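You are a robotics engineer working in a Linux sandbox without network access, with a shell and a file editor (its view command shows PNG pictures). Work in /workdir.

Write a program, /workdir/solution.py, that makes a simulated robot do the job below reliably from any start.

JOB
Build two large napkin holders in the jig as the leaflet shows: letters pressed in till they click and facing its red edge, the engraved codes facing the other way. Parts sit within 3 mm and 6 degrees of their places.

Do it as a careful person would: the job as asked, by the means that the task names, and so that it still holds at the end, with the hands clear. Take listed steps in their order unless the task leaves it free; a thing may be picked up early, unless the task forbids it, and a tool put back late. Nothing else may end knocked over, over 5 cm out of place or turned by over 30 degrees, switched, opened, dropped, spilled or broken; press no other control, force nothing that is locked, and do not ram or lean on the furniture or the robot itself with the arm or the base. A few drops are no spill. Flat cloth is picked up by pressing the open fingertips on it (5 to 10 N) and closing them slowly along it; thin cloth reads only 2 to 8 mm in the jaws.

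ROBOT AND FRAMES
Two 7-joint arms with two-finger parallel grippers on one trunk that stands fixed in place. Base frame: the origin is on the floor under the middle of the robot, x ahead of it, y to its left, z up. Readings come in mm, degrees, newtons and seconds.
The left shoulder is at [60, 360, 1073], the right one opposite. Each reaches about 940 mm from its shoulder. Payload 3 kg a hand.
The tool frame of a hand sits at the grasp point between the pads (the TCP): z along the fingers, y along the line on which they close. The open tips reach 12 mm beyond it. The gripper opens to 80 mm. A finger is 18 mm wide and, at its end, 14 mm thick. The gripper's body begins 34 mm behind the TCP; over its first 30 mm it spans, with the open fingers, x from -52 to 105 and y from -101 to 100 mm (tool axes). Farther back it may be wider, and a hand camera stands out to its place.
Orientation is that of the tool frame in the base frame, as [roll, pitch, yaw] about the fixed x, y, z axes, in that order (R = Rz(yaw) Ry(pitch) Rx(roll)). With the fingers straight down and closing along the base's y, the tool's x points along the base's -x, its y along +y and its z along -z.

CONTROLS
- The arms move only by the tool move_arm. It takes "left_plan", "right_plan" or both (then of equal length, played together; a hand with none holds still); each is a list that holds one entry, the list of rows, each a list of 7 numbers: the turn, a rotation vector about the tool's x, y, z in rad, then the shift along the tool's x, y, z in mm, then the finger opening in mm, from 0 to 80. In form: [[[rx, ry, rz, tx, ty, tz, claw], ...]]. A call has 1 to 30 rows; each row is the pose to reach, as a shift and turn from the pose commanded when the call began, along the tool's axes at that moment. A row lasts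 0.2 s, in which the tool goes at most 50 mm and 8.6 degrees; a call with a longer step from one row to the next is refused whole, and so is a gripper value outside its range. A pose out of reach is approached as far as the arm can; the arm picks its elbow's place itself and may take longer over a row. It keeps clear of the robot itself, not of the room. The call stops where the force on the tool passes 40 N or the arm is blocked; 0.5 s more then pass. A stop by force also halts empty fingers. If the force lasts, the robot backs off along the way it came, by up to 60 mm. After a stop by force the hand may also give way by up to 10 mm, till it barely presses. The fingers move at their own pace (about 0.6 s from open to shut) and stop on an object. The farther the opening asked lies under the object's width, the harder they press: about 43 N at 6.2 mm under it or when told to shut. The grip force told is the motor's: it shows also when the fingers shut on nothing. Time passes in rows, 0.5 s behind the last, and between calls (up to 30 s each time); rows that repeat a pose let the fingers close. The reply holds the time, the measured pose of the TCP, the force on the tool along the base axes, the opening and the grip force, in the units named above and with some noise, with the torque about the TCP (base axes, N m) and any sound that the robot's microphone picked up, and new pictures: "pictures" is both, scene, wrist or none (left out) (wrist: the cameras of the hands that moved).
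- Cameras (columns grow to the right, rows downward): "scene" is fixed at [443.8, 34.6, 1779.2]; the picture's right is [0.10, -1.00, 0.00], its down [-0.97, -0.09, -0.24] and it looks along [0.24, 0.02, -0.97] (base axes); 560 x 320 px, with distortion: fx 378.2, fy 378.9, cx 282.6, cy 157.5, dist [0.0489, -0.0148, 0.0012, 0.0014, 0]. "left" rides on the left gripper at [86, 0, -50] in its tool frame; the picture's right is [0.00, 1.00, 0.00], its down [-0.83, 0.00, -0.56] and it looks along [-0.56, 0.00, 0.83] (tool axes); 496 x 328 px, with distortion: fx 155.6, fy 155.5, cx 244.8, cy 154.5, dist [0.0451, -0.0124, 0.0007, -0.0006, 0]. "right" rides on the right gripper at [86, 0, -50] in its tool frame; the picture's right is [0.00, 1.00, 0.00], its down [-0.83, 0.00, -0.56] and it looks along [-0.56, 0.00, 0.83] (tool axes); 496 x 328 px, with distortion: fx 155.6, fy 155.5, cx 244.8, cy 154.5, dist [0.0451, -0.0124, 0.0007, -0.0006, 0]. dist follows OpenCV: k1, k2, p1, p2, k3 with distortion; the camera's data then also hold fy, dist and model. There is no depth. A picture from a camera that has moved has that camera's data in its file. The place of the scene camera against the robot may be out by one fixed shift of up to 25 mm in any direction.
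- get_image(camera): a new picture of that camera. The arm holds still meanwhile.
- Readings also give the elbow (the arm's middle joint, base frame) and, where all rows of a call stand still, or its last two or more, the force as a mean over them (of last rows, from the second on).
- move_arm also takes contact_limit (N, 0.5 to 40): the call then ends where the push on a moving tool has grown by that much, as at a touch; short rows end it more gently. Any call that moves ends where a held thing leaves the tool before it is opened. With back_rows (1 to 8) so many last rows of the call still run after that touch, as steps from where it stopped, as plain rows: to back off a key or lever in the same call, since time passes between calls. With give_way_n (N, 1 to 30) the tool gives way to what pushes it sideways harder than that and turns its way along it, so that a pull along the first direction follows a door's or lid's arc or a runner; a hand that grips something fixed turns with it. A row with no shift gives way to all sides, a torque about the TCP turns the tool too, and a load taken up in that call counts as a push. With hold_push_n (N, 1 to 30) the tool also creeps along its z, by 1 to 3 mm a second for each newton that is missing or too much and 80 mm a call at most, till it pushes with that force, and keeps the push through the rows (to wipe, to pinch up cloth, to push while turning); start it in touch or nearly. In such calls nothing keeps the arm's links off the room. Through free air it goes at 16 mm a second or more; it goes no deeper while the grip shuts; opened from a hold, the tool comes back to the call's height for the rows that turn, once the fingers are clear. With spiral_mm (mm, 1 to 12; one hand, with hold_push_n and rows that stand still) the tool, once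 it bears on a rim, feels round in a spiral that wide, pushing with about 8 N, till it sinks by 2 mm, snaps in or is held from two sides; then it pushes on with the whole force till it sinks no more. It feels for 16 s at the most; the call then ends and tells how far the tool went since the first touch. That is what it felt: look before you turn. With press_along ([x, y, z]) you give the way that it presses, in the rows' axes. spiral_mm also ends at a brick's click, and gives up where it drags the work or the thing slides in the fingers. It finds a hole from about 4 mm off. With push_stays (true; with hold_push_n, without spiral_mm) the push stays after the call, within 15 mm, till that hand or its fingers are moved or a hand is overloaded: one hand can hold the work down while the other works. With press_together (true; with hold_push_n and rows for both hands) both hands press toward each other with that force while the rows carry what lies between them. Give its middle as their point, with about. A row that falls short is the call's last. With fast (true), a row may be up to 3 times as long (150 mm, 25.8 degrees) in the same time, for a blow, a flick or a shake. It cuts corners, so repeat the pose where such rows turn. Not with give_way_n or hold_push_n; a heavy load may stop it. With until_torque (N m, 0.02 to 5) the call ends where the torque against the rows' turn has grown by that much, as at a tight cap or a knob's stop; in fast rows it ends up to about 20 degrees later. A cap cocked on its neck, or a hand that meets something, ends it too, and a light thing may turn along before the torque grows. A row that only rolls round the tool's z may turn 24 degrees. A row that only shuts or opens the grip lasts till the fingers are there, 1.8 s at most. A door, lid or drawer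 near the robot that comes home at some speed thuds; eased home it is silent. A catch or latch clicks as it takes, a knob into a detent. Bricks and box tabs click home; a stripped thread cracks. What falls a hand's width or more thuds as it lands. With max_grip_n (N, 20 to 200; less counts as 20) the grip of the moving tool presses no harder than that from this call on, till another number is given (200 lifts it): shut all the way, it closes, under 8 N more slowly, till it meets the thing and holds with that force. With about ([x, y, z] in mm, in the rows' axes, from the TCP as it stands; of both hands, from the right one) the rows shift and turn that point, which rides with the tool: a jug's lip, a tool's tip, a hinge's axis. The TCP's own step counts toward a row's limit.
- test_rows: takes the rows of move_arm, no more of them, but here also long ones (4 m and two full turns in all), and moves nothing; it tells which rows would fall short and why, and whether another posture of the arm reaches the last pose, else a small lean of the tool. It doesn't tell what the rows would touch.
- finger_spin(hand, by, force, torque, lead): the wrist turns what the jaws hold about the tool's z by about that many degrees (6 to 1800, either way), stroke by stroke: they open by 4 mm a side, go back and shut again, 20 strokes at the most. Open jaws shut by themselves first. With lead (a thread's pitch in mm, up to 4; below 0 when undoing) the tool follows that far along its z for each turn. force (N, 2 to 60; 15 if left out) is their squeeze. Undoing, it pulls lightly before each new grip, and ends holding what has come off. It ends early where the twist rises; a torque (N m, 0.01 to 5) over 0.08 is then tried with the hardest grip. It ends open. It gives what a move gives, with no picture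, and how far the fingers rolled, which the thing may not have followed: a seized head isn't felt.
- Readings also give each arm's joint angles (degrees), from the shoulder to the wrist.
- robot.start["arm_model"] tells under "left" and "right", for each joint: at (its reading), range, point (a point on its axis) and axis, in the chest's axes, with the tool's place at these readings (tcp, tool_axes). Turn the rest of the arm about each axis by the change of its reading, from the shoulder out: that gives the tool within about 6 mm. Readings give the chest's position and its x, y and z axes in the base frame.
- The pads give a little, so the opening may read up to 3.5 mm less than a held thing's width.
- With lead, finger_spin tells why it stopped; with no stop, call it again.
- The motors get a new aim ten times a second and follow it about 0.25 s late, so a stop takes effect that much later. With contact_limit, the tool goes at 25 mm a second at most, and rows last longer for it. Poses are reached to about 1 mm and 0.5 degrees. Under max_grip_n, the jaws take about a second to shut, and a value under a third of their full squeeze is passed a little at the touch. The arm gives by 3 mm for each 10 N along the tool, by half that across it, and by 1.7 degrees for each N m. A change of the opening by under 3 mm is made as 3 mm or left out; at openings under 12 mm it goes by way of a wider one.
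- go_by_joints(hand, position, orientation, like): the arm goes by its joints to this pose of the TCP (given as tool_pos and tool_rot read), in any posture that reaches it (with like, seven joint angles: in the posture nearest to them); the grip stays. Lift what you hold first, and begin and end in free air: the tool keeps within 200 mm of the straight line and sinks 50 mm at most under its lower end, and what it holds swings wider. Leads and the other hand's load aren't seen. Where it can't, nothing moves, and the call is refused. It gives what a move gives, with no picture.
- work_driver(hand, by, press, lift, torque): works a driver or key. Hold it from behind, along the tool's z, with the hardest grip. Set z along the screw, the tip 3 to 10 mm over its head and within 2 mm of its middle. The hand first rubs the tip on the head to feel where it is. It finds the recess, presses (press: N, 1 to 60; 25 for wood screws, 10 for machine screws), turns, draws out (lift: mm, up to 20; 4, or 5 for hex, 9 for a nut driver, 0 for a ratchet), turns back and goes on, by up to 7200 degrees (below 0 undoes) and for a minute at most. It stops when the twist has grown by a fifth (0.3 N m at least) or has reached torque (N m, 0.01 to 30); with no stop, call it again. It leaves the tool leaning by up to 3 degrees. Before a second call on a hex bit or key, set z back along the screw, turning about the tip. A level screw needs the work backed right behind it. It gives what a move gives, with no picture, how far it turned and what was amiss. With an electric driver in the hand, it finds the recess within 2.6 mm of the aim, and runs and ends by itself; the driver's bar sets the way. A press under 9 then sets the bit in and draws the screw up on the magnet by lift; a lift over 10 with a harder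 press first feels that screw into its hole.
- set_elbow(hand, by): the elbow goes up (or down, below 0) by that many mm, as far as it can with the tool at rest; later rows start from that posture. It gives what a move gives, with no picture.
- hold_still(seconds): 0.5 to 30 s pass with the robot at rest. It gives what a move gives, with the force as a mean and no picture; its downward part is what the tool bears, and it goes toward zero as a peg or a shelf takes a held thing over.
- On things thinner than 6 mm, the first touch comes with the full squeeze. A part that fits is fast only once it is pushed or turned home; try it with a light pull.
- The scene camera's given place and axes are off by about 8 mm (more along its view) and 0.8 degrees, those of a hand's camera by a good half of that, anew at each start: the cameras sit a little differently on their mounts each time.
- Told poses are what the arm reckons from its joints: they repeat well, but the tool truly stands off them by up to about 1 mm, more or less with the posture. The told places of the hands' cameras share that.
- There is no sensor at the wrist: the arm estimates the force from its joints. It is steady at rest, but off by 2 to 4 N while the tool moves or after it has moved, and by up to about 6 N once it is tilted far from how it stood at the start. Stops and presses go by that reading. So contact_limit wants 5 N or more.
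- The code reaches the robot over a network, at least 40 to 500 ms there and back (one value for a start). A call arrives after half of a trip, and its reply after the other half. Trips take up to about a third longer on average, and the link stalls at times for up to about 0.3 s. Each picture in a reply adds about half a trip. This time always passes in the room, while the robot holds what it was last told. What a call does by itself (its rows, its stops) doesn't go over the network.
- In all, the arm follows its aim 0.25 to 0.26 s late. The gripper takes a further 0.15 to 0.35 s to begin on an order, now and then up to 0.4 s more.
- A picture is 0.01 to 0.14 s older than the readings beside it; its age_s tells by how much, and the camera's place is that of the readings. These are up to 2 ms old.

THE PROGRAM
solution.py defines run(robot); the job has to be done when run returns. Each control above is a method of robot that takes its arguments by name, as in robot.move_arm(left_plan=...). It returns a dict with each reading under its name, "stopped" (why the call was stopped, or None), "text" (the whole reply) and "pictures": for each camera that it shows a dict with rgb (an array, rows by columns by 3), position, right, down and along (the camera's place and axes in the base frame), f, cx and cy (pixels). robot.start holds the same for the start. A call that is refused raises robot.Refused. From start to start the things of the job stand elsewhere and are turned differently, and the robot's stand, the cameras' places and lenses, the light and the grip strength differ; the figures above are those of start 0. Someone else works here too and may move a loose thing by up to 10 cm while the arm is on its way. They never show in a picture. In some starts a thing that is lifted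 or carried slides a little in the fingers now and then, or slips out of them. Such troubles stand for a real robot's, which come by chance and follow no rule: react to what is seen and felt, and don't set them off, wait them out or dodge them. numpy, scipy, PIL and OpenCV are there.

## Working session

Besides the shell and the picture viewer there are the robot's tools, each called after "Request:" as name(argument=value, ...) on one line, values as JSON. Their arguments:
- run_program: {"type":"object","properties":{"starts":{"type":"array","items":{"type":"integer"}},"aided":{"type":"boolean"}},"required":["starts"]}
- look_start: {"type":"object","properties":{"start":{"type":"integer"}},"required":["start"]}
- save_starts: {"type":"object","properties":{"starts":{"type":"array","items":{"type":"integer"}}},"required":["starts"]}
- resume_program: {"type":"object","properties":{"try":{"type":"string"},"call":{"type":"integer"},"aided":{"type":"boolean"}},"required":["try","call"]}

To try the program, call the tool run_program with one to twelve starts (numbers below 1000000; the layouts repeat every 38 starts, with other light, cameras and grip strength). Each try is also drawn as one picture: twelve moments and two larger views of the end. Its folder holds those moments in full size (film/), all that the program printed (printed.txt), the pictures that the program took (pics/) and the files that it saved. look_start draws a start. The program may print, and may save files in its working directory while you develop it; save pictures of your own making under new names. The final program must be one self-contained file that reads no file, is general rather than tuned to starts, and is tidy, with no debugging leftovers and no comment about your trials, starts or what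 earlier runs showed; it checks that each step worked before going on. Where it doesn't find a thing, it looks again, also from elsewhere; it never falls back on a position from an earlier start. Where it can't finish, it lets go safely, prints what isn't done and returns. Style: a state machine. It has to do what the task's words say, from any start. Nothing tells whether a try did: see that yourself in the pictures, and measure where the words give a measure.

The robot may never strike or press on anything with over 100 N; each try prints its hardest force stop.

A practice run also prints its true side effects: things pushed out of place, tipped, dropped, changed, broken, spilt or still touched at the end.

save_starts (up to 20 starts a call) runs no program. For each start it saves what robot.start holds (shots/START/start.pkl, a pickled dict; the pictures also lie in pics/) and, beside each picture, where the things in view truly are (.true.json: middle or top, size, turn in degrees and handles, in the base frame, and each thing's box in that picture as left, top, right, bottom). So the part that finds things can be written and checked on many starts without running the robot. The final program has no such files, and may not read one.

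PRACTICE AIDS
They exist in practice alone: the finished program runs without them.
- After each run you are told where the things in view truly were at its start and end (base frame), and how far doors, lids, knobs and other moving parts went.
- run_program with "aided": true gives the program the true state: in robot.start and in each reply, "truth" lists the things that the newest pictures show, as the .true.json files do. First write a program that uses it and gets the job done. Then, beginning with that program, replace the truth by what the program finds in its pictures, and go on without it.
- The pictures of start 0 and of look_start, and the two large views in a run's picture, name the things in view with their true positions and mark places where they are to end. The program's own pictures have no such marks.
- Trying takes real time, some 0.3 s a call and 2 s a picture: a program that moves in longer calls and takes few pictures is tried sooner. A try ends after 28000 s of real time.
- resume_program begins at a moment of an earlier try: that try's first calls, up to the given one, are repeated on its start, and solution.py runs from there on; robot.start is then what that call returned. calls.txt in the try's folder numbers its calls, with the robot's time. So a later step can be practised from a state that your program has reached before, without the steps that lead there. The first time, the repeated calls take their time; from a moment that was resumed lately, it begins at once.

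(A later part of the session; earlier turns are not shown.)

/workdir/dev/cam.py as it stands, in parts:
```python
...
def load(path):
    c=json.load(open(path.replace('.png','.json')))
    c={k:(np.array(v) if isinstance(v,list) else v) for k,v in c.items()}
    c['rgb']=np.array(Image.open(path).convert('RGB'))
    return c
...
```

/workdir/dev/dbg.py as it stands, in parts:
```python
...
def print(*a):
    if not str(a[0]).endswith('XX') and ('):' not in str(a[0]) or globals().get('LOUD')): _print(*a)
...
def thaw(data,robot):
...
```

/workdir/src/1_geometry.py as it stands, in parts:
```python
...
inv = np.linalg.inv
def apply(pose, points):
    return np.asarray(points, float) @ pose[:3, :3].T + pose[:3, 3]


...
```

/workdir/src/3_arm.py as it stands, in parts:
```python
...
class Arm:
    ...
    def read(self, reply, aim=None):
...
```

```bash
cd /workdir; cat src/6_chars.py
```

```text
# ---------------------------------------------------------------- the characters

@dataclass(frozen=True)
class Glyph:
    """`tray` is its place as (outward, v) in the jig's frame, `seat` its place on the plate and
    `holes` numbers its two holes, the upper one first. `pinch` is the grip for Arm.pinch and
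    `width` its width.

    There is no room for a finger between two characters. So one that goes in `beside` the one
    before it is pinched just under its face, hung in its holes, with its top and its right side
    ahead by the angles `askew`, and then pressed home with a fingertip.

    One that lies too near the standing plate for the hand is first `moved` along its rails."""
    name: str
    shape: Shape
    tray: tuple
    seat: tuple
    holes: tuple
    pinch: tuple
    width: float
    askew: tuple
    beside: bool
    moved: tuple = ()

    @property
    def digit(self):
        return self.pinch[3] < 0

    @property
    def pins(self):
        """Where the pins stand on the back."""
        return DRILLED.holes[list(self.holes)] - (*self.seat, THICKNESS)


GLYPHS = (
    Glyph('first 8', DIGIT_8, (105, -197.5), (-23.12, -20.84), (4, 5), (0, 8.8, 4.6, -28), 19.25, (0.5, 0), False),
    Glyph('5', DIGIT_5, (157, -197.5), (-0.73, -20.9), (6, 7), (-0.5, 12.6, 1.9, -24), 18.8, (1.5, 3.5), True),
    Glyph('last 8', DIGIT_8, (53, -197.5), (21.9, -20.84), (8, 9), (0, 7.7, 3.3, -28), 19.25, (1, 3), True),
    Glyph('K', LETTER_K, (141, -129.5), (-20.32, 24.74), (0, 1), (-3.95, -6.4, 4.5, 9), 26.7, (1, 0), False),
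    Glyph('N', LETTER_N, (69, -129.5), (19.27, 24.47), (2, 3), (0, -2, 2.4, 7), 38.55, (1.5, 1.5), True, (8.2, -11.5)),
)
TRIES = ((0, 0.3), (0, 1.4), (0, -0.8), (1.2, 0.3), (-1.2, 0.3))       # offsets at which the pins are tried on the holes
LIGHT_GRIP = 20


class Character(Part):
    def __init__(self, kit, glyph):
        self.glyph, self.plate = glyph, kit.front
        self.rails = kit.place(*glyph.tray, TRAY_TOP)
        self.pin = shift(*glyph.pins[0] - (0, 0, PIN_LENGTH / 2))
        self.gripped = None
        super().__init__(kit, glyph.name, glyph.shape, self.rails @ shift(*glyph.moved), kit.front)
        if glyph.moved:
            self.pose, self.status = self.rails, Status.ASTRAY

    @property
    def seat(self):
        return self.plate.pose @ shift(*self.glyph.seat, THICKNESS)

    def turning_place(self):
        return self.kit.place(100, -150, 62)

    def find(self):
        arm, shape = self.arm, self.shape
        self.plate.stand_by()
        pinch = arm.pinch(*self.glyph.pinch)
        camera = apply(pinch, arm.camera[:3, 3])
        arm.grip(0)
        place, views = self.home, []
        for spot in ((0, 32, 62), (0, 75, 62)) if self.glyph.digit else ((0, 0, 125), (0, 45, 115)):
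            arm.travel(place @ shift(*(spot - camera)) @ pinch, 0 if views or arm.aim[2, 3] < 870 else 870)
            views.append(arm.look())
            if len(views) == 1:
                guesses = [place] + [pose for _, pose in views[0].search(shape, place, 12, range(-24, 25, 6), 2.0)[:2]]
                place = max((Fit(shape, views, guess, FLAT) for guess in guesses), key=lambda fit: fit.share).pose
        self.accept(Fit(shape, views, place, LYING[:5] + (2,)), 0.6)

    def take(self):
        """Feels the height of the face, and pinches the character from its rails."""
        arm, glyph = self.arm, self.glyph
        _, v, _, tilt = glyph.pinch
        pinch = arm.pinch(*glyph.pinch)
        place = arm.touch(levelled(self.pose), 0 if glyph.digit else v, tilt)
        arm.grip(glyph.width + (17 if self.shape is LETTER_K else 11))
        arm.move(raised(place, 8) @ pinch)
        arm.settle(place @ pinch, (0.35, 0.35, 0.2))
        arm.grip(glyph.width - 0.55)
        error = to_vector(pinch @ inv(arm.pose) @ place)
        note('grip', error)
        arm.seize(self, place, glyph.width, LIGHT_GRIP)
        arm.held = self.gripped = inv(pinch) @ shift(0, *error[4:])
        arm.move(raised(arm.aim, 30), step=15)

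    def put_back(self):
        """Lays the held character on its rails."""
        arm = self.arm
        place = self.home @ inv(arm.held)
        arm.travel(raised(place, 10), 0)
        arm.lean(raised(place, 0.5), 1)
        arm.release(self.glyph.width + 12, Status.WAITING)
        arm.move(raised(arm.aim, 30))

    def measure_hold(self, view):
        """Checks that the character is still near where it was gripped, and notes where it is."""
        arm = self.arm
        pose = arm.pose @ self.gripped
        if self.glyph.digit:
            pin = pose @ self.pin @ turn('x', -90)
            quality, seen = view.search(PIN, pin, 5, (0,), 5.0)[0]
            error = to_vector(inv(pose) @ seen @ inv(pin) @ pose)
            good, held = quality > 0.4 and np.abs(error).max() < 1.3, shift(error[3], 0, error[5])
        else:
            fit = Fit(self.shape, [view], pose, FLAT, 10)
            quality, error = fit.share, to_vector(inv(pose) @ fit.pose)
            slid = np.abs(error).max() > 1.3
            good, held = quality > (0.6 if slid else 0.4) and np.abs(error).max() < 6, from_vector(error * (0, 0, slid, 1, slid, 0))
        note('in hand', error[2:], quality, arm.opening)
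        if not good:
            raise Failed('it has slid in the fingers')
        arm.held = self.gripped @ held

    def presented(self, w, u=0.0, v=0.0, roll=0.0):
        """The arm's pose with the held character's face that far from the plate at its upper pin."""
        pitch, yaw = self.glyph.askew
        plate = self.plate.leaning(self.plate.pose, min(self.plate.lean(self.plate.pose), 1.0))
        place = placed(plate, apply(self.seat, (u, v, w - THICKNESS))) @ turn('z', roll)
        return place @ self.pin @ turn('xy', (-pitch, yaw)) @ inv(self.pin) @ inv(self.arm.held)

    def install(self):
        """Takes the held character to the plate and presses it in till it clicks."""
        arm, plate = self.arm, self.plate
        arm.swing(self.turning_place(), up=True)
        arm.move(self.presented(70))
        plate.pose = plate.see(arm.look())
        arm.move(self.presented(50))
        plate.back()
        clicks = arm.clicks
        for u, v in TRIES:
            arm.move(self.presented(30), step=8)
            view = arm.look()
            self.measure_hold(view)
            plate.pose = plate.see(view, (-0.5, 1.5))
            arm.grip(0, LIGHT_GRIP if self.glyph.beside else 200)
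            arm.settle(self.presented(12.5, u, v), 0.3)
            note('before', u, v, truths(arm)[-1:])
            rest = arm.force
            arm.lean(self.presented(8.5, u, v), 1)
            if not self.glyph.beside:
                self.push(lambda w: self.presented(w, u, v), 6.5, rest, 26)
            elif self.hang(u, v, rest):
                self.press_home(rest)
                break
            if arm.clicks > clicks:
                arm.lean(self.presented(5.5, u, v))
                arm.release(self.glyph.width + 9, Status.FITTED)
                break
            arm.move(self.presented(14, u, v), step=3)
        else:
            raise Failed('its pins did not find their holes')
        if arm.clicks == clicks:
            raise Failed('it did not click')
        self.pose, self.status = self.seat, Status.FITTED
        self.back_off()

    def hang(self, u, v, rest):
        """Pushes the held character lightly, and wiggles it where it sticks.
        True if it is then deep enough to stay in its holes."""
        arm, w, wiggled = self.arm, 6.0, False
        for _ in range(4):
            arm.lean(self.presented(w, u, v), 1)
            force = (rest - arm.force)[0]
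            plate = self.plate.see(arm.look(), (-2, 0), 0.5)
            depth = apply(inv(plate) @ arm.pose @ arm.held, (*self.pin[:2, 3], 0))[2]
            note('hang', w, 'force', force, 'kin', apply(inv(self.plate.pose) @ arm.pose @ arm.held, (*self.pin[:2, 3], 0))[2], 'depth', depth)
            if depth < 7.2 or force > 4 and (wiggled or not 7.6 < depth < 9.5):
                break
            if force > 4:
                roll, wiggled = 1.5 if self.glyph.digit else 0.8, True
                arm.play([self.presented(w, u, v, roll * way) for way in (1, 1, 1, -1, -1, -1, 1, 1, -1, -1, 0)])
            else:
                w -= min(depth - 6, 2.5)
        return depth < (7.8 if self.glyph.digit else 8)

    def press_home(self, rest):
        """Lets go of the hung character and at once presses on it with the right fingertip."""
        arm, digit = self.arm, self.glyph.digit
        opening, clicks = self.glyph.width + 4.5, arm.clicks
        tips = shift(2, 2.5 * digit, -THICKNESS) @ turn('y', 4) @ arm.pinch(-opening / 2 - 13, 0, 0, -33 if digit else 5)

        def pose_at(w, u=0.0):
            return self.seat @ shift(u, 0, w) @ tips

        back = self.drawn_back(12, (9 if digit else -9, 0, 12))
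        arm.unload(Status.ASTRAY)
        arm.play([arm.aim, back, back, *line(back, pose_at(12)), pose_at(12), pose_at(7), pose_at(5.5)], opening)
        self.push(pose_at, 4, rest, 32)
        for u in (2.5, -2.5):
            if arm.clicks == clicks:
                arm.lean(pose_at(3.5), 3)
                arm.lean(pose_at(3.5, u), 1)
                self.push(lambda w: pose_at(w, u), 2, rest, 32)
        arm.lean(pose_at(5.5), 3)

    def push(self, pose_at, start, rest, limit):
        """Goes toward the plate step by step, till a click or that force."""
        arm, clicks = self.arm, self.arm.clicks
        trace = []  # note
        for w in np.arange(start, -25, -1.5):
            moved = arm.play([pose_at(w)] * 3)
            trace.append('%.0f' % (rest - arm.force)[0])  # note
            if not moved or arm.clicks > clicks or (rest - arm.force)[0] > limit:
                break
        note('push', *trace, 'w', w, 'click' * (arm.clicks > clicks), arm.stopped or '')

    def drawn_back(self, w, point=(0, 0, 0)):
        """The arm's pose, moved away from the plate till that point of the tool is at least that far from it."""
        plate, aim = self.plate.pose, self.arm.aim
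        return shift(*plate[:3, 2] * max(w - apply(inv(plate) @ aim, point)[2], 0)) @ aim

    def back_off(self):
        """Takes both hands away from the plate and turns the arm's hand down again."""
        arm = self.arm
        if not arm.turned_up:
            return super().back_off()
        arm.move(self.drawn_back(28), step=3)
        arm.move(self.drawn_back(55))
        self.plate.free()
        arm.move(self.drawn_back(80))
        note('end', truths(arm))
        arm.swing(self.turning_place(), up=False)
```

```bash
cd /workdir; cat src/7_rescue.py; cat src/8_job.py
```

```text
# ---------------------------------------------------------------- room for the hands

TABLE = -8.0                    # in the jig's frame
FURNITURE = (                   # on either side: outward, v, width, depth, top
    (95, 0, 190, 104, 0),               # the jig
    (105, -152, 155, 130, -2),          # the tray
    (315, -200.5, 105, 40, 5.5),        # the foot's stand
    (315, -110.5, 130, 45, 18),         # the rack
    (315, 22.5, 95, 85, 46),            # the block
    (100, 240, 200, 200, 250),          # the leaflet
    (650, 0, 380, 600, 100))            # other people's things


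def lattice(x, y, z, step):
    """Points on the faces of a box."""
    points = np.array(list(product(*(np.linspace(a, b, int((b - a) / step) + 2) for a, b in (x, y, z)))))
    return points[((points == points[0]) | (points == points[-1])).any(1)]


def fingers(narrow, wide):
    """Points on the fingers, wherever they stand between two openings."""
    one = np.vstack([lattice((-9, 9), (narrow / 2, wide / 2 + 14), (-12, 12), 2.5),
                     lattice((-11, 11), (narrow / 2 + 7, wide / 2 + 23), (-22, -14), 4),
                     lattice((-12, 12), (narrow / 2 + 10, wide / 2 + 31), (-34, -24), 4)])
    return np.vstack([one, one * (1, -1, 1)])


HAND = np.vstack([lattice(*sides, 9) for sides in (
    ((-22, 22), (-101, 101), (-50, -34)), ((-31, 31), (-101, 101), (-107, -55)), ((-52, -29), (-17, 17), (-81, -44)),
    ((80, 100), (-12, 12), (-83, -49)), ((30, 111), (-12, 12), (-78, -62)), ((-38, 38), (-38, 38), (-260, -110)))])
WRIST = lattice((-48, 48), (-48, 48), (-48, 48), 9)


def corners(shape):
    """Points on a part's outline, on both faces and at the length of pins behind it."""
    return np.vstack([shape.points - (0, 0, w) for w in (0, shape.thickness, shape.thickness + PIN_LENGTH)])


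class Relief:
    """The heights of the furniture and of the parts that lie or stand still, on a grid of 1 mm."""
    CORNER, SIZE = np.array((0, -900)), (1300, 1800)

    def __init__(self, kits, parts):
        self.heights = np.full(self.SIZE, kits[0].jig[2, 3] + TABLE, np.float32)
        for kit in kits:
            for outward, v, width, depth, top in FURNITURE:
                self.add(kit.place(outward, v, top), box(0, 0, width, depth))
            for fence in FENCES.outlines:
                self.add(raised(kit.pocket, FENCE_HEIGHT), fence)
            for character in kit.characters:
                u, v, _ = np.subtract(*character.glyph.pins)
                self.add(character.rails @ shift(0, 0, -THICKNESS) @ turn('z', np.degrees(np.arctan2(v, u))), box(0, 0, np.hypot(u, v) + 2, 13.5))
        for part in parts:
            self.add(part.pose, part.shape.outlines[0], part.shape.thickness)
        self.widened = cv2.dilate(self.heights, np.ones((11, 11)))

    def add(self, pose, outline, thickness=0.0):
        faces = [apply(pose, [(u, v, w) for u, v in outline]) for w in (0, -thickness)]
        cells = [np.round(face[:, :2] - self.CORNER).astype(np.int32)[:, ::-1] for face in faces]
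        normal, top = pose[:3, 2], np.vstack(faces)[:, 2].max()
        steep = abs(normal[2]) < 0.4
        mask = np.zeros(self.SIZE, np.uint8)
        for polygon in [cv2.convexHull(np.vstack(cells))] if steep else cells:
            cv2.fillPoly(mask, [polygon], 1)
        x, y = np.nonzero(mask)
        if not steep:
            origin = faces[int(normal[2] < 0)][0]
            top = np.minimum(top, origin[2] - (np.c_[x, y] + self.CORNER - origin[:2]) @ normal[:2] / normal[2])
        self.heights[x, y] = np.maximum(self.heights[x, y], top)

    def over(self, points, wide=False):
        """How high the points are over the relief, or over all that is near them."""
        cells = np.clip(np.round(points[..., :2] - self.CORNER).astype(int), 0, np.subtract(self.SIZE, 1))
        return points[..., 2] - (self.widened if wide else self.heights)[cells[..., 0], cells[..., 1]]

    def room(self, arm, pose, more=HAND[:0]):
        """How far the hand's body, the wrist and more points of the tool's frame are over the relief."""
        to_shoulder = (arm.shoulder - pose[:3, 3]) @ pose[:3, :3]
        wrist = WRIST + (*88 * unit(to_shoulder[:2]), -207)
        return self.over(apply(pose, np.vstack([HAND, wrist, more])), True).min()

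    def go(self, arm, target):
        """Takes the arm up, across and down to the target, no higher than its hand and its load need."""
        more = fingers(arm.opening, arm.opening)
        if arm.load:
            more = np.vstack([more, apply(arm.held, corners(arm.load.shape))])
        path = [arm.aim] + arm.sweep(target)
        path = [pose for a, b in zip(path, path[1:]) for pose in line(a, b, 8, 4)]
        arm.travel(target, max(pose[2, 3] + 14 - self.room(arm, pose, more) for pose in path))

    def viewpoints(self, arm, point, distance, count):
        """Poses from which the arm's camera sees the point: from above, and then from different sides."""
        options = []
        for angles in product((0, 90, 180), range(-25, 56, 10), (-15, 0, 15, 30)):
            pose = arm.facing(shift(*point) @ AHEAD, distance, *angles)
            ray = apply(pose, arm.camera[:3, 3]) - point
            if (arm.stretch(pose) < LONGEST_STRETCH - 15 and self.room(arm, pose, fingers(0, 80)) > 15
                    and self.over(point + (0, 0, 3) + np.linspace(0.1, 1, 60)[:, None] * ray).min() > 0):
                options.append((pose, ray, angles[0]))
        chosen = []

        def cost(option):
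            pose, ray, yaw = option
            crowding = sum(max(35 - angle_between(ray, other), 0) for _, other, _ in chosen)
            turning = abs(yaw - (chosen[-1][2] if chosen else 0))
            return angle_between(ray, np.array([0, 0, 1.0])) + 2 * crowding + 0.3 * np.linalg.norm(arm.attitude(pose)[:3]) + 0.08 * turning

        while options and len(chosen) < count:
            chosen.append(min(options, key=cost))
        return [pose for pose, _, _ in chosen]


# ---------------------------------------------------------------- grasps for parts that have gone astray

@dataclass
class Grasp:
    """The tool's pose, the part's pose in its frame, and the direction on the part along which it closes."""
    cost: float
    arm: Arm
    tool: np.ndarray
    held: np.ndarray
    width: float
    angle: float


def sites(shape):
    """Where a part can be gripped by its walls: u, v, the direction from u, the width and a cost."""
    if shape is FOOT:
        return [(u, 0, 90, FOOT_WIDTH, abs(u) / 10) for u in (0, -20, 20, -45, 45)]
    if shape in (DRILLED, ENGRAVED):
        return [(u, TAB_END + 3, 0, TAB_WIDTH, 0) for u in (-SLOT_U, SLOT_U)]
    found = []
    for angle in range(0, 180, 15):
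        turned = apply(turn('z', -angle), shape.points)
        across = turned[np.abs(turned[:, 1]) < 9, 0]
        u, v, _ = apply(turn('z', angle), ((across.max() + across.min()) / 2, 0, 0))
        cost = 0 if angle == 90 or (angle == 0 and shape is LETTER_N) else 4 if angle == 0 and shape is not LETTER_K else 12
        found.append((u, v, angle, np.ptp(across), cost))
    return found


def strain(arm, tool):
    """A cost of the pose for the arm, infinite where it is beyond it."""
    *swing, yaw = arm.attitude(tool)
    swing = np.linalg.norm(swing)
    if arm.stretch(tool) > LONGEST_STRETCH - 5 or swing > 55 or not -30 < yaw < 215:
        return np.inf
    return (swing / 20) ** 2 + max(-yaw, yaw - 170, 0) / 15


def grasps(arm, shape, pose, relief):
    """The ways in which the arm can grip a part at that pose from above, as deep as there is room."""
    up, found = np.array([0, 0, 1.0]), []
    wall = np.array(list(product((0,), (-2.5, 0, 2.5), np.linspace(-0.4, 0.4, 5) * shape.thickness)))
    for u, v, angle, width, cost in sites(shape):
        site = shift(u, v, -shape.thickness / 2) @ turn('z', angle)
        centre, axis = (pose @ site)[:3, 3], (pose @ site)[:3, 0]
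        slope = np.clip(np.degrees(np.arcsin(axis[2])), -10, 10)
        gripped = placed(from_vector(np.r_[-slope * unit(np.cross(axis, up)), 0, 0, 0]) @ pose @ site, centre)
        pads, body = fingers(width + 2, width + 11), apply(gripped @ inv(site), corners(shape)[:2 * len(shape.points)])
        for y, tilt in product((gripped[:3, 0], -gripped[:3, 0]), range(-48, 49, 8)):
            frame, down = shift(*centre), unit(y * y[2] - up)
            frame[:3, :3] = np.c_[np.cross(y, down), y, down]
            frame = frame @ turn('y', tilt) @ shift(0, 0, -6)
            for aside in (0, -3.5, 3.5, -7, 7) if np.isfinite(strain(arm, frame)) else ():
                tool = frame @ shift(aside)
                tool = raised(tool, max(0.3 - relief.over(apply(tool, pads)).min(), 0))
                patch, own = apply(inv(tool) @ gripped, wall), np.abs(apply(inv(tool), body) - (0, 0, -11))
                covered = ((np.abs(patch[:, 0]) < 9) & (patch[:, 2] < 12)).mean()
                in_the_way = (own[:, 0] < 10) & (own[:, 2] < 24) & (own[:, 1] > width / 2 + 3) & (own[:, 1] < width / 2 + 21)
                if covered > 0.5 and not in_the_way.any():
                    room = relief.room(arm, tool)
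                    if room > 4:
                        total = cost + abs(slope) / 4 + strain(arm, tool) + 12 * (1 - covered) + abs(aside) / 3.5 + max(15 - room, 0) / 3
                        found.append(Grasp(total, arm, tool, inv(tool) @ gripped @ inv(site), width, angle))
    return sorted(found, key=lambda grasp: grasp.cost)


def placing(grasp, target, relief):
    """The cost of laying a part down at the target with that grasp."""
    tool = target @ inv(grasp.held)
    cost = strain(grasp.arm, tool)
    if np.isfinite(cost) and (relief.room(grasp.arm, tool) < 4 or relief.over(apply(tool, fingers(grasp.width + 2, grasp.width + 11))).min() < -2):
        return np.inf
    return cost


def identify(shape, views, point, reach):
    """The best fit of the shape, face up or face down, that is found within reach of the point."""
    fits = []
    for side, flip in ((shape, np.eye(4)), (shape.back, shape.flip)):
        for _, guess in views[0].search(side, shift(*point) @ AHEAD, reach, range(0, 360, 10), 1.3 if shape.half[0] < 30 else 0.5)[:2]:
            for angle in (0, 180):
                fit = Fit(side, views[:1], guess @ turn('z', angle), (5, 5, 10, 10, 10, 5))
                fit = Fit(side, views, fit.pose, (15, 15, 10, 10, 10, 8))
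                fit.pose = fit.pose @ flip
                fits.append(fit)
    return max(fits, key=lambda fit: fit.share)


class Rescue:
    """Finds a part that has gone astray and takes it back to its home."""

    def __init__(self, part, kits, parts):
        self.part, self.kits = part, kits
        self.others = [p for p in parts if p is not part and p.status in (Status.WAITING, Status.FITTED)]
        self.relief = Relief(kits, self.others)

    def nearest_arm(self, point):
        return min((kit.arm for kit in self.kits), key=lambda arm: np.linalg.norm(point - arm.shoulder))

    def take_over(self, arm):
        """Gives the room to this arm."""
        next(kit.helper for kit in self.kits if kit.arm is arm).park()

    def look_at(self, point, distance, count):
        arm, views = self.nearest_arm(point), []
        self.take_over(arm)
        for pose in self.relief.viewpoints(arm, point, distance, count):
            self.relief.go(arm, pose)
            arm.grip(80)
            views.append(arm.look())
        return views

    def examine(self, point):
        """Looks closely at a point. True if the part is there."""
        part = self.part
        views = self.look_at(point, 105 if isinstance(part, Character) else 190, 3)
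        if not views:
            return False
        fit = identify(part.shape, views, point, 20)
        note('examine', part.name, desc(inv(part.home) @ fit.pose), fit.share)
        if fit.share > 0.6:
            part.pose = fit.pose
        return fit.share > 0.6

    def search(self):
        if not self.examine(self.part.pose[:3, 3]):
            raise Failed('it was not found')

    def restock(self):
        part, relief = self.part, self.relief
        options = [grasp for arm in (part.arm, part.helper) for grasp in grasps(arm, part.shape, part.pose, relief)]
        costs = [grasp.cost + placing(grasp, part.home, relief) + 2 * (grasp.arm is part.helper) for grasp in options]
        if not np.isfinite(costs).any():
            raise Failed('there is no room to grip it')
        grasp = options[np.argmin(costs)]
        note('grasp', grasp.arm.side, grasp.angle, grasp.cost, min(costs), grasp.arm.attitude(grasp.tool), len(options))
        self.pick_up(grasp)
        self.lay_down(grasp, part.home)
        part.pose, part.status = part.home, Status.WAITING

    def pick_up(self, grasp):
        arm, above = grasp.arm, grasp.tool @ shift(0, 0, -5)
        self.take_over(arm)
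        arm.grip(grasp.width + 11)
        self.relief.go(arm, raised(above, 15))
        arm.move(above, step=8)
        arm.settle(above, 0.5)
        arm.lean(grasp.tool)
        arm.seize(self.part, grasp.tool @ grasp.held, grasp.width, LIGHT_GRIP if isinstance(self.part, Character) else 200)
        arm.move(raised(arm.aim, 8), step=4)

    def lay_down(self, grasp, target):
        arm = grasp.arm
        tool = target @ inv(arm.held)
        self.relief.go(arm, raised(tool, 9))
        arm.settle(raised(tool, 9), 0.5)
        height = (arm.lean(raised(tool, 0.5), 1) - tool)[2, 3]
        note('laid', height, arm.force)
        arm.release(grasp.width + 11, Status.ASTRAY)
        arm.move(arm.aim @ shift(0, 0, -15), step=8)
        arm.move(raised(arm.aim, 30))


# ---------------------------------------------------------------- the job

class State(Enum):
    SURVEY = auto()             # find the jig, the cameras' mounts and the pockets
    CHOOSE = auto()             # decide which part is next
    SEARCH = auto()             # look for a part that has gone astray
    RESTOCK = auto()            # take it back to its home
    FIND = auto()               # look at the part at its home
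    TAKE = auto()
    INSTALL = auto()
    RECOVER = auto()            # get clear after a step has failed
    INSPECT = auto()            # see that the plates stand upright
    FINISH = auto()
    DONE = auto()


MOST_FAILURES = 6               # for one part


class Job:
    def __init__(self, robot):
        self.robot = robot
        self.arms = [Arm(robot, 'left'), Arm(robot, 'right')]
        self.kits, self.parts, self.faults = [], [], []
        self.part = self.rescue = None
        self.failures = 0

    def run(self, state=State.SURVEY):
        while state is not State.DONE:
            checkpoint(self, state)  # note
            try:
                state = getattr(self, state.name.lower())()
            except (Failed, self.robot.Refused) as trouble:
                note('FAILED', state.name, self.part.name if self.part else '', trouble)
                print(f'{state.name.lower()} ({self.part.name if self.part else "the job"}): {trouble}')
                state = self.after_failure(state)
        self.report()

    def after_failure(self, state):
        if state is State.FINISH:
            return State.DONE
        if self.part:
            self.part.failures += 1
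            return State.RECOVER if self.part.failures < MOST_FAILURES + 4 else State.FINISH
        self.failures += 1
        return state if self.failures < 3 else State.FINISH

    def park(self):
        for arm in sorted(self.arms, key=lambda arm: not arm.turned_up):
            arm.park()

    def survey(self):
        self.park()
        for arm in self.arms:
            arm.grip(80)
        jig = find_jig(self.arms[0])
        self.kits = left, right = [Kit(*arms, jig) for arms in (self.arms, self.arms[::-1])]
        for kit in self.kits:
            kit.helper.park()
            kit.calibrate()
            kit.measure_pocket()
        left.list_parts(right)
        right.list_parts(left)
        self.parts = [left.foot, right.foot, left.front, right.front, *left.characters, *right.characters, left.rear, right.rear]
        return State.CHOOSE

    def choose(self):
        astray = [part for part in self.parts if part.status is Status.ASTRAY]
        ready = [part for part in self.parts if part.status is Status.WAITING and (not part.needs or part.needs.status is Status.FITTED)]
        self.part = next(iter(astray + ready), None)
        return State.SEARCH if astray else State.FIND if ready else State.INSPECT

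    def search(self):
        self.rescue = Rescue(self.part, self.kits, self.parts)
        self.park()
        self.rescue.search()
        return State.RESTOCK if self.part.status is Status.ASTRAY else State.CHOOSE

    def restock(self):
        self.rescue.restock()
        self.park()
        return State.CHOOSE

    def find(self):
        self.part.find()
        return State.TAKE

    def take(self):
        self.part.take()
        return State.INSTALL

    def install(self):
        self.part.install()
        return State.CHOOSE

    def recover(self):
        part = self.part
        part.back_off()
        if part.status is Status.HELD:
            if isinstance(part, Character):
                part.put_back()
            elif part.failures < MOST_FAILURES:
                return State.INSTALL
        if part.failures >= MOST_FAILURES and part.status is not Status.FITTED:
            part.status = Status.LEFT
        return State.CHOOSE

    def inspect(self):
        for kit in self.kits:
            plates = [plate for plate in (kit.front, kit.rear) if plate.status is Status.FITTED]
            for attempt in range(3 if plates else 0):
                view = kit.overhead()
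                self.faults += [f'the {plate.name} is not seen in its slots' for plate in plates if not plate.stands(view)]
                plates = [plate for plate in plates if abs(plate.lean(plate.pose)) > (2.4 if attempt else 1.6)]
                if not plates:
                    break
                for plate in plates:
                    if attempt < 2:
                        plate.straighten()
                    else:
                        self.faults.append(f'the {plate.name} leans')
        return State.FINISH

    def finish(self):
        self.park()
        return State.DONE

    def report(self):
        faults = [f'the {part.name} is not fitted' for part in self.parts if part.status is not Status.FITTED] + self.faults
        if not self.parts:
            faults.append('nothing was built')
        print('Not done: ' + '; '.join(faults) if faults else 'Both napkin holders are built.')


def run(robot):
    Job(robot).run()
```

```bash
cd /workdir; cat dev/dbg.py dev/mk.sh dev/idn.py dev/b8.py dev/b5.py dev/lib.py dev/collect.py dev/rs.py; ls dev; ls runs | tail -20
```

```text
# ---- debug
import pickle, base64, io, time
np.set_printoptions(precision=2,suppress=True,linewidth=200)
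_print=print
def print(*a):
    if not str(a[0]).endswith('XX') and ('):' not in str(a[0]) or globals().get('LOUD')): _print(*a)
def desc(p): return np.r_[p[:3,3],Rotation.from_matrix(p[:3,:3]).as_euler('xyz',degrees=True)]
def extra(text):
    return ' | '.join(l for l in text.split('\n') if l.strip() and not any(l.startswith(k) for k in ('stops so far','time_s','left_','right_','chest','left joints','right joints')))
LOG=[]; CHECK={}; CALLS=[0]; OUT=[]; HOOK={}
def note(*a): OUT.append(f'[{CALLS[0]},{len(LOG)-1}] '+' '.join('%.2f'%x if isinstance(x,float) else str(x) for x in a))
class Counting:
    def __init__(s,r): s.r=r; s.start=r.start; s.Refused=r.Refused; s.t=r.start['time_s']; s.dt=0
    def __getattr__(s,n):
        def call(**k):
            reply=getattr(s.r,n)(**k); CALLS[0]+=1; s.last=reply
            if 'time_s' in reply and n!='get_image': s.dt=reply['time_s']-s.t; s.t=reply['time_s']; s.gf={h:reply[h+'_gripper_force'] for h in ('left','right')}
            t=extra(reply.get('text',''))
            if n not in('get_image','test_rows') and t and 'changed by as much' not in t and t!='heard: snap': note('  !',n,t[:200])
            return reply
        return call
_look=Arm.look
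def look(self):
    v=_look(self); reply=self.robot.last
    LOG.append(dict(side=self.side,cam=dict(reply['pictures'][self.side]),pose=self.pose,w=self.opening,mount=self.mount,told=v.told,truth=reply.get('truth'),call=CALLS[0],q=self.joints))
    v.idx=len(LOG)-1; v.truth=reply.get('truth') or []
    return v
Arm.look=look
def truths(a,names=('digit','letter')):
    if not globals().get('TRUTHS'): return []
    return [(t['name'][-5:],t['centre'],t['yaw'],t['tilt']) for t in a.look().truth if any(n in t['name'] for n in names) and t['centre'][2]>765]
_move=Arm.move
def move(self,*t,**k):
    try: return _move(self,*t,**k)
    except Failed:
        note('MOVE FAILED target',desc(t[-1]),'at',desc(self.pose),'q',self.joints); raise
Arm.move=move
def freeze(job):
    """The job's state as plain data, with references to its objects, shapes and enums by name."""
    objs=[job,*job.arms,*job.kits,*job.parts]; G={id(v):k for k,v in globals().items() if isinstance(v,Shape)}
    def enc(v):
        for i,o in enumerate(objs):
            if v is o: return ('@obj',i)
        if id(v) in G: return ('@glob',G[id(v)])
        if isinstance(v,Enum): return ('@enum',v.name)
        if isinstance(v,Glyph): return ('@glyph',GLYPHS.index(v))
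        if isinstance(v,(list,tuple)): return [enc(x) for x in v]
        return v
    return [(type(o).__name__,{k:enc(v) for k,v in vars(o).items() if k not in('robot','rescue','pictures')}) for o in objs]
def thaw(data,robot):
    objs=[object.__new__(globals()[n]) for n,_ in data]
    def dec(v):
        if isinstance(v,list): return [dec(x) for x in v]
        if isinstance(v,tuple): return {'@obj':lambda i:objs[i],'@glob':lambda k:globals()[k],'@enum':lambda k:Status[k],'@glyph':lambda i:GLYPHS[i]}[v[0]](v[1])
        return v
    for o,(n,d) in zip(objs,data):
        vars(o).update({k:dec(v) for k,v in d.items()})
        if n in('Job','Arm'): o.robot=robot
    return objs[0]
class Stop(Exception): pass
def checkpoint(job,state):
    name=state.name+(':'+job.part.name.replace(' ','_') if job.part and state.name not in('CHOOSE','INSPECT','FINISH') else '')
    if state.name!='CHOOSE':
        while name in CHECK: name+='+'
        CHECK[name]=(CALLS[0],state.name,freeze(job))
        note('==',name,'%.0f'%job.robot.t)
        if name==globals().get('TO'): raise Stop
        if 'check' in HOOK: HOOK['check'](job,state)
def main(robot):
    if 'STATE' in globals():
        CALLS[0],state,data=pickle.loads(base64.b64decode(STATE)); job=thaw(data,robot)
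        if state=='RESTOCK': job.rescue=Rescue(job.part,job.kits,job.parts)
        job.run(State[state])
    else: Job(robot).run()
def run(robot):
    try: main(Counting(robot))
    except Stop: print('stopped')
    finally:
        pickle.dump(LOG,open('log.pkl','wb')); pickle.dump(CHECK,open('check.pkl','wb')); open('notes.txt','w').write('\n'.join(OUT)+'\n')
#!/bin/bash
# mk.sh [files] : solution.py from src + debug + files
cd /workdir; cat src/[1-9]_*.py dev/dbg.py "$@" > solution.py; python3 -m py_compile solution.py && echo ok
def yellowness(view, bare, parts):
    """Evidence of a loose part in each pixel: 1 for its colour, -1 for others and 0 where there is no telling.
    `bare` are points on the white table, and `parts` are the parts whose places are known."""
    rgb, pixels = cv2.GaussianBlur(view.rgb, (0, 0), 0.6), view.project(bare)
    columns, rows = np.round(pixels[view.sees(pixels)]).astype(int).T
    red, green, blue = np.moveaxis(rgb / np.median(rgb[rows, columns], 0) + 0.01, 2, 0)
    warm, pale = np.log(red / green), np.log(green / blue)
    yellow = np.clip(np.min([(pale - 0.1) / 0.2, (pale - 1.55 * warm) / 0.12, (green - 0.2) / 0.15, (warm + 0.05) / 0.06], 0), 0, 1)
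    known = np.zeros_like(view.free)
    for part in parts:
        for w in (0, -part.shape.thickness):
            outline = view.project(apply(part.pose, [(u, v, w) for u, v in part.shape.outlines[0]]))
            if outline.min() > -900:
                cv2.fillPoly(known, [np.round(outline).astype(np.int32)], 1)
    return np.where(cv2.dilate(known, np.ones((7, 7))), np.minimum(2 * yellow - 1, 0), 2 * yellow - 1).astype(np.float32) * view.free


def covering(shape, views, maps, point, reach, rng):
    """Poses near the point at which the shape covers the most evidence in the views, best first."""
    scale = 5 / np.sqrt(shape.half.prod())
    face = shape.template(scale, 0)[0]
    inside = (np.argwhere(face > 0.6) - np.array(face.shape) // 2)[:, ::-1] * (1, -1) / scale

    def score(turns, middles):
        axes, total = turns.as_matrix(), 0
        spread = np.einsum('nij,kj->nki', axes[..., :2], inside)
        for view, image in zip(views, maps):
            facing = (axes[..., 2] * unit(view.pose[:3, 3] - middles)).sum(1)
            pixels = view.project(spread + (middles + axes[..., 2] * np.sign(facing)[:, None] * shape.thickness / 2)[:, None])
            total = total + np.abs(facing) * cv2.remap(image, pixels.astype(np.float32), None, cv2.INTER_LINEAR).mean(1)
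        return total

    turns, middles = Rotation.random(20000, random_state=rng), point + rng.uniform(-1, 1, (20000, 3)) * (reach, reach, 0.6 * reach)
    scores = score(turns, middles)
    for count, size in zip(np.geomspace(1500, 80, 70).astype(int), np.geomspace(1, 0.08, 70)):
        best = np.argsort(-scores)[:count]
        turns, middles, scores = turns[best], middles[best], scores[best]
        new = Rotation.from_rotvec(rng.normal(0, 0.25 * size, (count, 3))) * turns, middles + rng.normal(0, 0.7 * size / scale, (count, 3))
        better = (gains := score(*new)) > scores
        turns = Rotation.from_quat(np.where(better[:, None], new[0].as_quat(), turns.as_quat()))
        middles, scores = np.where(better[:, None], new[1], middles), np.maximum(gains, scores)
    poses = []
    for k in np.argsort(-scores):
        pose = from_vector(np.r_[turns[k].as_rotvec(degrees=True), middles[k]]) @ shift(0, 0, shape.thickness / 2)
        if all(gap(pose, other)[1] > 25 or gap(pose, other)[0] > shape.half.min() for other, _ in poses):
            poses.append((pose, scores[k]))
    return poses[:4]
exec(open('/workdir/dev/lib.py').read()); exec(open('/workdir/dev/idn.py').read())
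import time
SETS=pickle.load(open('/workdir/dev/sets.pkl','rb'))
rows=[]; rng=np.random.default_rng(0)
ks=[int(a) for a in sys.argv[1:]] or range(len(SETS))
for k in ks:
    s=SETS[k]; t=s['truth']
    if not s['closes']: continue
    job=thaw(s['job'],None); part=job.parts[s['part']]; r=Rescue(part,job.kits,job.parts); shape=part.shape
    bare=np.array([kit.place(u,v,-8)[:3,3] for kit in job.kits for u in range(5,440,15) for v in range(-265,110,15)]); bare=bare[r.relief.over(bare,True)>-1]
    views=[mkview(l) for l in s['closes']]; maps=[yellowness(v,bare,r.others) for v in views]; t0=time.time()
    poses=covering(shape,views,maps,np.array(t['centre'])+rng.uniform(-8,8,3)*(1,1,.5),15 if shape.half[0]<30 else 40,rng); t1=time.time()
    fits=[]
    for pose,sc in poses:
        vs=[v for v in views if abs(v.facing(shape,pose))>0.3] or views
        f=Fit(shape,vs,pose,(8,8,8,3,3,3),4); f.sc=sc; f.n=len(vs); fits.append(f)
    def D(p): return '%s y%.0f t%.0f'%((apply(p,(0,0,-shape.thickness/2))-t['centre']).round(0),heading(p),angle_between(p[:3,2],np.array([0,0,1.])))
    print(k,t['name'][-5:],'y%.0f t%.0f'%(t['yaw'],t['tilt']),'%.1fs'%(t1-t0),' | '.join('%.2f/%.2f %s'%(f.sc,f.share,D(f.pose)) for f in fits[:3]))
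    if len(ks)<9:
        f=max(fits,key=lambda f:f.share); row=[]
        for v,m in zip(views,maps):
            c=v.project(np.array(t['centre'],float)).astype(int); h=45 if shape.half[0]<30 else 90; sl=lambda im,s:np.pad(im,((h*s,h*s),(h*s,h*s),(0,0)))[c[1]*s:(c[1]+2*h)*s,c[0]*s:(c[0]+2*h)*s]; z=90//h
            row+=[sl(overlay(v,[(shape,f.pose)],z),z),sl(np.dstack([cv2.resize(((m+1)*127).astype(np.uint8),None,fx=z,fy=z)]*3),z)]
        rows.append(row)
if rows: show(rows)
exec(open('/workdir/dev/lib.py').read())
SETS=[]
for d in sorted(glob.glob('/workdir/runs/07[04]*')):
    try: S=pickle.load(open(d+'/sets.pkl','rb'))
    except Exception: continue
    log=pickle.load(open(d+'/log.pkl','rb'))
    for s in S:
        s['run']=d.split('/')[-1]; s['overs']=[log[i] for i in s['over']]; s['closes']=[log[i] for i in s['close']]; SETS.append(s)
pickle.dump(SETS,open('/workdir/dev/sets.pkl','wb'))
ims=[]
for k,s in enumerate(SETS):
    t=s['truth']; print(k,s['run'],t['name'][6:],t['centre'],t['yaw'],t['tilt'],len(s['closes']),len(s['overs']))
    if s['closes'] and ('digit' in t['name'] or 'letter' in t['name']):
        v=mkview(s['closes'][0]); im=flat(v,shift(*t['centre'])@AHEAD,(40,40),2.4,1.15,0); im=Image.fromarray(im); ImageDraw.Draw(im).text((2,2),f"{k} t{t['tilt']}",fill=(255,0,255)); ims.append(np.array(im))
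show([ims[k:k+7] for k in range(0,len(ims),7)])
import glob,pickle,json,sys
from PIL import Image, ImageDraw
exec(''.join(open(f).read() for f in sorted(glob.glob('/workdir/src/[1-9]_*.py'))+['/workdir/dev/dbg.py']))
np.set_printoptions(precision=2,suppress=True,linewidth=170)
def overlay(view,items,s=3,box_=None,gain=1.3):
    im=Image.fromarray(np.clip(view.rgb*255*gain*(0.75+.25*view.free[...,None]),0,255).astype(np.uint8)); im=im.resize((im.width*s,im.height*s),Image.BICUBIC); d=ImageDraw.Draw(im); allp=[]
    for shape,pose in items:
        for p in view.project(apply(pose,np.vstack([shape.points,shape.holes]))):
            x,y=(p+.5)*s; d.ellipse([x-1,y-1,x+.5,y+.5],fill=(0,255,255))
            if p[0]>-500: allp.append((x,y))
    if box_ is True and allp:
        a=np.array(allp); lo=np.maximum(a.min(0)-20*s,0); hi=np.minimum(a.max(0)+20*s,im.size); im=im.crop((*lo.astype(int),*hi.astype(int)))
    return np.array(im)
def show(rows,f='/workdir/v/a.png'):
    R=[]
    for r in rows:
        H=max(i.shape[0] for i in r); R.append(np.hstack([np.pad(i,((0,H-i.shape[0]),(0,2),(0,0))) for i in r]))
    W=max(i.shape[1] for i in R); Image.fromarray(np.vstack([np.pad(i,((0,2),(0,W-i.shape[1]),(0,0))) for i in R])).save(f)
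def desc(p): return np.r_[p[:3,3],Rotation.from_matrix(p[:3,:3]).as_euler('xyz',degrees=True)]
def loadlog(run):
    d=sorted(glob.glob(f'/workdir/runs/{run}*'))[0]; return pickle.load(open(d+'/log.pkl','rb'))
def mkview(l,mount=None): return View(l['cam'],l.get('told',camera_pose(l['cam'])),l['mount'] if mount is None else mount,l['pose'],l['w'])
def flat(view,plane,half,s,gain=1.4,step=10,pts=None):
    im,_=view.flatten(view.rgb,plane,half,s); im=Image.fromarray(np.clip(im*255*gain,0,255).astype(np.uint8)); d=ImageDraw.Draw(im); cx,cy=im.width//2,im.height//2
    if step:
        for u in range(-int(half[0])//step*step,int(half[0])+1,step):
            for v in range(-int(half[1])//step*step,int(half[1])+1,step):
                r=1.5 if u==0 or v==0 else .6; d.ellipse([cx+u*s-r,cy-v*s-r,cx+u*s+r,cy-v*s+r],fill=(0,255,255))
            if u%(2*step)==0: d.text((cx+u*s,2),str(u),fill=(255,255,0))
        for v in range(-int(half[1])//step*step,int(half[1])+1,step):
            if v%(2*step)==0: d.text((2,cy-v*s),str(v),fill=(255,255,0))
    if pts is not None:
        for p in pts: d.ellipse([cx+p[0]*s-.8,cy-p[1]*s-.8,cx+p[0]*s+.8,cy-p[1]*s+.8],fill=(255,0,255))
    return np.array(im)
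def loadjob(run,name):
    d=sorted(glob.glob(f'/workdir/runs/{run}*'))[0]; return thaw(pickle.load(open(d+'/check.pkl','rb'))[name][2],None)

TNAME={'foot':'foot','drilled':'drilled','engraved':'engraved','8':'eight','5':'five','K':'letter k','N':'letter n'}
def tname(part): return next(v for k,v in TNAME.items() if k in part.name.split())
SETS=[]
def gather(job,part):
    """overview and close views of a dropped part, found by the truth"""
    r=Rescue(part,job.kits,job.parts); job.park(); kit=min(job.kits,key=lambda k:np.linalg.norm(k.pocket[:3,3]-part.pose[:3,3]))
    over=[v for w in (-170,30) for v in r.look_at(kit.place(180,w,0)[:3,3],260,1)]
    T=[t for v in over for t in v.truth if tname(part) in t['name']]
    known=np.array([p.pose[:3,3] for p in job.parts if p is not part and tname(p)==tname(part) and p.status is not Status.ASTRAY])
    T=[t for t in T if not len(known) or np.linalg.norm(known-t['centre'],axis=1).min()>14]
    if not T: note('GATHER none',part.name); return
    t=min(T,key=lambda t:np.linalg.norm(part.pose[:3,3]-t['centre']))
    note('GATHER',part.name,'lost',apply(inv(kit.jig),part.pose[:3,3]).round(),'lies',apply(inv(kit.jig),t['centre']).round(),t['yaw'],t['tilt'])
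    close=r.look_at(np.array(t['centre'],float),105 if isinstance(part,Character) else 190,4) if t['centre'][2]>700 else []
    SETS.append(dict(job=freeze(job),part=job.parts.index(part),truth=t,over=[v.idx for v in over],close=[v.idx for v in close]))
    pickle.dump(SETS,open('sets.pkl','wb'))
    part.pose=shift(*t['centre']); job.park()
_search=Job.search
def search(self):
    if self.part.failures==0: return _search(self)
    gather(self,self.part); self.part.status=Status.LEFT
    return State.CHOOSE
Job.search=search
_recover=Job.recover
def recover(self):
    s=_recover(self)
    if self.part.status is Status.LEFT and any(a.load for a in self.arms): raise Stop
    return s
Job.recover=recover
import sys,glob,pickle,base64,numpy as np
d=sorted(glob.glob(f'/workdir/runs/{sys.argv[1]}*'))[0]; C=pickle.load(open(d+'/check.pkl','rb'))[sys.argv[2]]
for n,o in C[2]:
    if n=='Arm' and 'model' not in o:
        s=pickle.load(open(f"/workdir/shots/{int(d.split('start')[-1])%38}/start.pkl",'rb')); o['model']=s['arm_model'][o['side']]; o['chest']=np.eye(4); o['chest'][:3,3]=s['chest position']
open('/workdir/dev/s.py','w').write(f'STATE={base64.b64encode(pickle.dumps(C))!r}\nFROM={sys.argv[2]!r}\nTO={(sys.argv[3:] or [None])[0]!r}\n'); print(d.split('/')[-1],C[0])
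a1.py
a2.py
a3.py
a4.py
a5.py
a6.py
a7.py
all.py
b1.py
b2.py
b3.py
b4.py
b5.py
b6.py
b7.py
b8.py
ba.py
base.py
c0.py
c1.py
cam.py
chars_mean.pkl
clear.py
collect.py
d36.py
dbg.py
e1.py
e10.py
e11.py
e2.py
e20.py
e3.py
e4.py
e5.py
e6.py
e7.py
e8.py
e9.py
ed.py
f1.py
f2.py
h1.py
h2.py
idn.py
ik.py
kin.py
lib.py
log36.pkl
mk.sh
n.sh
p1.py
p2.py
p3.py
p4.py
plate_mean.npy
q1.py
q2.py
q3.py
q4.py
q5.py
q6.py
q7.py
reach.py
rs.py
s.py
s36.py
scan.py
sets.pkl
shapes.py
sheet.py
soft.py
st.py
sum1.py
sum2.py
sum3.py
sum4.py
t1.py
t2.py
t3.py
trace.py
v1.py
v2.py
x1.py
x2.py
x3.py
x36.npy
x4.py
x5.py
x6.py
x7.py
070_start5
070_start8
071_start17
071_start5
071_start9
072_start13
073_start13
074_start1
074_start10
074_start11
074_start12
074_start13
074_start19
074_start26
074_start3
074_start4
074_start5
074_start8
074_start9
075_start9
```

```bash
cd /workdir; python3 - <<'E'
exec(open('/workdir/dev/lib.py').read())
SETS=pickle.load(open('/workdir/dev/sets.pkl','rb'))
for k,s in enumerate(SETS):
    t=s['truth']; job=thaw(s['job'],None); part=job.parts[s['part']]
    print(k,s['run'],part.name,apply(inv(part.kit.jig),t['centre']).round(),t['yaw'],t['tilt'],len(s['closes']),len(s['overs']))
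E
python3 dev/b8.py 2 4 8 20 29 37 38 41
```

```text
0 070_start1 left first 8 [-119.  -26.   37.] -90.0 90 4 2
1 070_start1 left 5 [-109. -101.    3.] 160.0 180 4 2
2 070_start1 left last 8 [-66. -75.   2.] -176.0 90 4 2
3 070_start1 right N [  70. -181.    8.] -92.0 0 4 2
4 070_start10 right 5 [ 81. -67.  -3.] -71.0 180 4 2
5 070_start10 right last 8 [  35. -202.    7.] -156.0 41 4 2
6 070_start10 right N [  45. -214.    5.] -62.0 27 4 2
7 070_start11 right first 8 [ 119. -198.    9.] 97.0 136 4 2
8 070_start11 right last 8 [109. -80.  -0.] -83.0 33 4 2
9 070_start11 right K [ 135. -168.    5.] -121.0 12 4 2
10 070_start11 right N [  57. -142.    6.] -123.0 10 4 2
11 070_start11 left engraved plate [-311. -435. -692.] 2.0 90 0 2
12 070_start12 left first 8 [-120. -171.    4.] 29.0 180 4 2
13 070_start12 left 5 [-134. -143.   14.] -50.0 0 4 2
14 070_start12 left last 8 [-137. -159.   12.] -58.0 75 4 2
15 070_start12 left K [-162. -128.    5.] -51.0 18 4 2
16 070_start12 left engraved plate [-310. -108.   57.] -90.0 87 4 2
17 070_start13 right N [  55. -139.    5.] -123.0 10 4 2
18 070_start26 right 5 [ 68. -87.   0.] -147.0 27 4 2
19 070_start3 left first 8 [-124. -161.    8.] -139.0 147 4 2
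20 070_start3 left 5 [-115.  -69.   -3.] -60.0 180 4 2
21 070_start3 left K [-166.  -92.    4.] -87.0 14 4 2
22 070_start3 left N [-111. -160.    7.] -68.0 22 4 2
23 070_start4 left 5 [ -92. -171.    3.] 97.0 180 4 2
24 070_start4 left last 8 [ -51. -197.   12.] -72.0 0 4 2
25 070_start5 left foot [-321. -241.    4.] -93.0 16 4 2
26 070_start5 right drilled plate [-164.  -37.   10.] -89.0 0 4 2
27 070_start8 left 5 [-173.  -82.   -2.] -17.0 17 0 2
28 070_start8 right N [  57. -138.    5.] -122.0 11 4 2
29 074_start1 left N [-157.  -69.    0.] -10.0 4 4 2
30 074_start10 right foot [94. -0.  5.] -90.0 0 4 2
31 074_start11 right engraved plate [95. 22. 57.] 90.0 90 4 2
32 074_start12 right first 8 [262.   8.   1.] -3.0 90 0 2
33 074_start19 right foot [ 315. -250.    3.] -100.0 14 4 2
34 074_start26 right engraved plate [95. 22. 58.] 91.0 90 4 2
35 074_start3 right drilled plate [-317.    3.   48.] -86.0 0 4 2
36 074_start3 left N [-131. -152.    7.] -46.0 0 4 2
37 074_start4 left first 8 [-129.  -44.   11.] 89.0 90 4 2
38 074_start4 right last 8 [105. -79.  -4.] -173.0 24 4 2
39 074_start5 right first 8 [ 129. -184.    8.] 25.0 90 4 2
40 074_start5 right last 8 [111. -94.   3.] -30.0 180 4 2
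41 074_start8 left 5 [-117.  -75.   -2.] -143.0 17 4 2
42 074_start8 right K [ 106. -179.    9.] -170.0 20 4 2
43 074_start9 right engraved plate [100.  21.  65.] 90.0 90 4 2
2 eight y-176 t90 1.1s -0.04/0.31 [ 20. -13. -11.] y-97 t148 | -0.05/0.27 [13. -1. -7.] y15 t147 | -0.05/0.28 [17. -7. -9.] y-92 t32
4  five y-71 t180 1.1s -0.07/0.16 [-3.  2. -9.] y-46 t152 | -0.08/0.31 [-7. -0. -5.] y58 t30 | -0.08/0.28 [-8. -3. -6.] y-106 t153
8 eight y-83 t33 1.1s 0.00/0.00 [  7. -18.   8.] y3 t28 | 0.00/0.00 [  7. -19.   6.] y30 t30 | 0.00/0.00 [ -4. -14.  12.] y74 t142
20  five y-60 t180 1.3s -0.15/0.17 [11.  3. -7.] y-150 t39 | -0.15/0.18 [13.  2. -5.] y-122 t43 | -0.15/0.17 [19. -3. -8.] y-2 t136
29 ter n y-10 t4 1.3s -0.00/0.02 [-13.   4. -10.] y-97 t128 | -0.00/0.04 [ -4. -18.  -3.] y43 t62 | -0.00/0.19 [ 4. -3. 15.] y95 t147
37 eight y89 t90 1.2s 0.33/0.39 [ 7. -0. -8.] y177 t141 | 0.31/0.35 [ 5. -1. -8.] y-157 t42 | 0.30/0.39 [ 7. -0. -9.] y-2 t141
38 eight y-173 t24 0.9s -0.22/0.09 [14. 11. -6.] y16 t44 | -0.22/0.25 [ 22.  -1. -15.] y-109 t31 | -0.22/0.11 [ 5.  7. -1.] y150 t50
41  five y-143 t17 1.1s 0.05/0.14 [ -1. -17.   6.] y35 t29 | 0.05/0.06 [  1. -13.  10.] y122 t133 | 0.04/0.29 [-10.  -7.  14.] y-37 t24
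```

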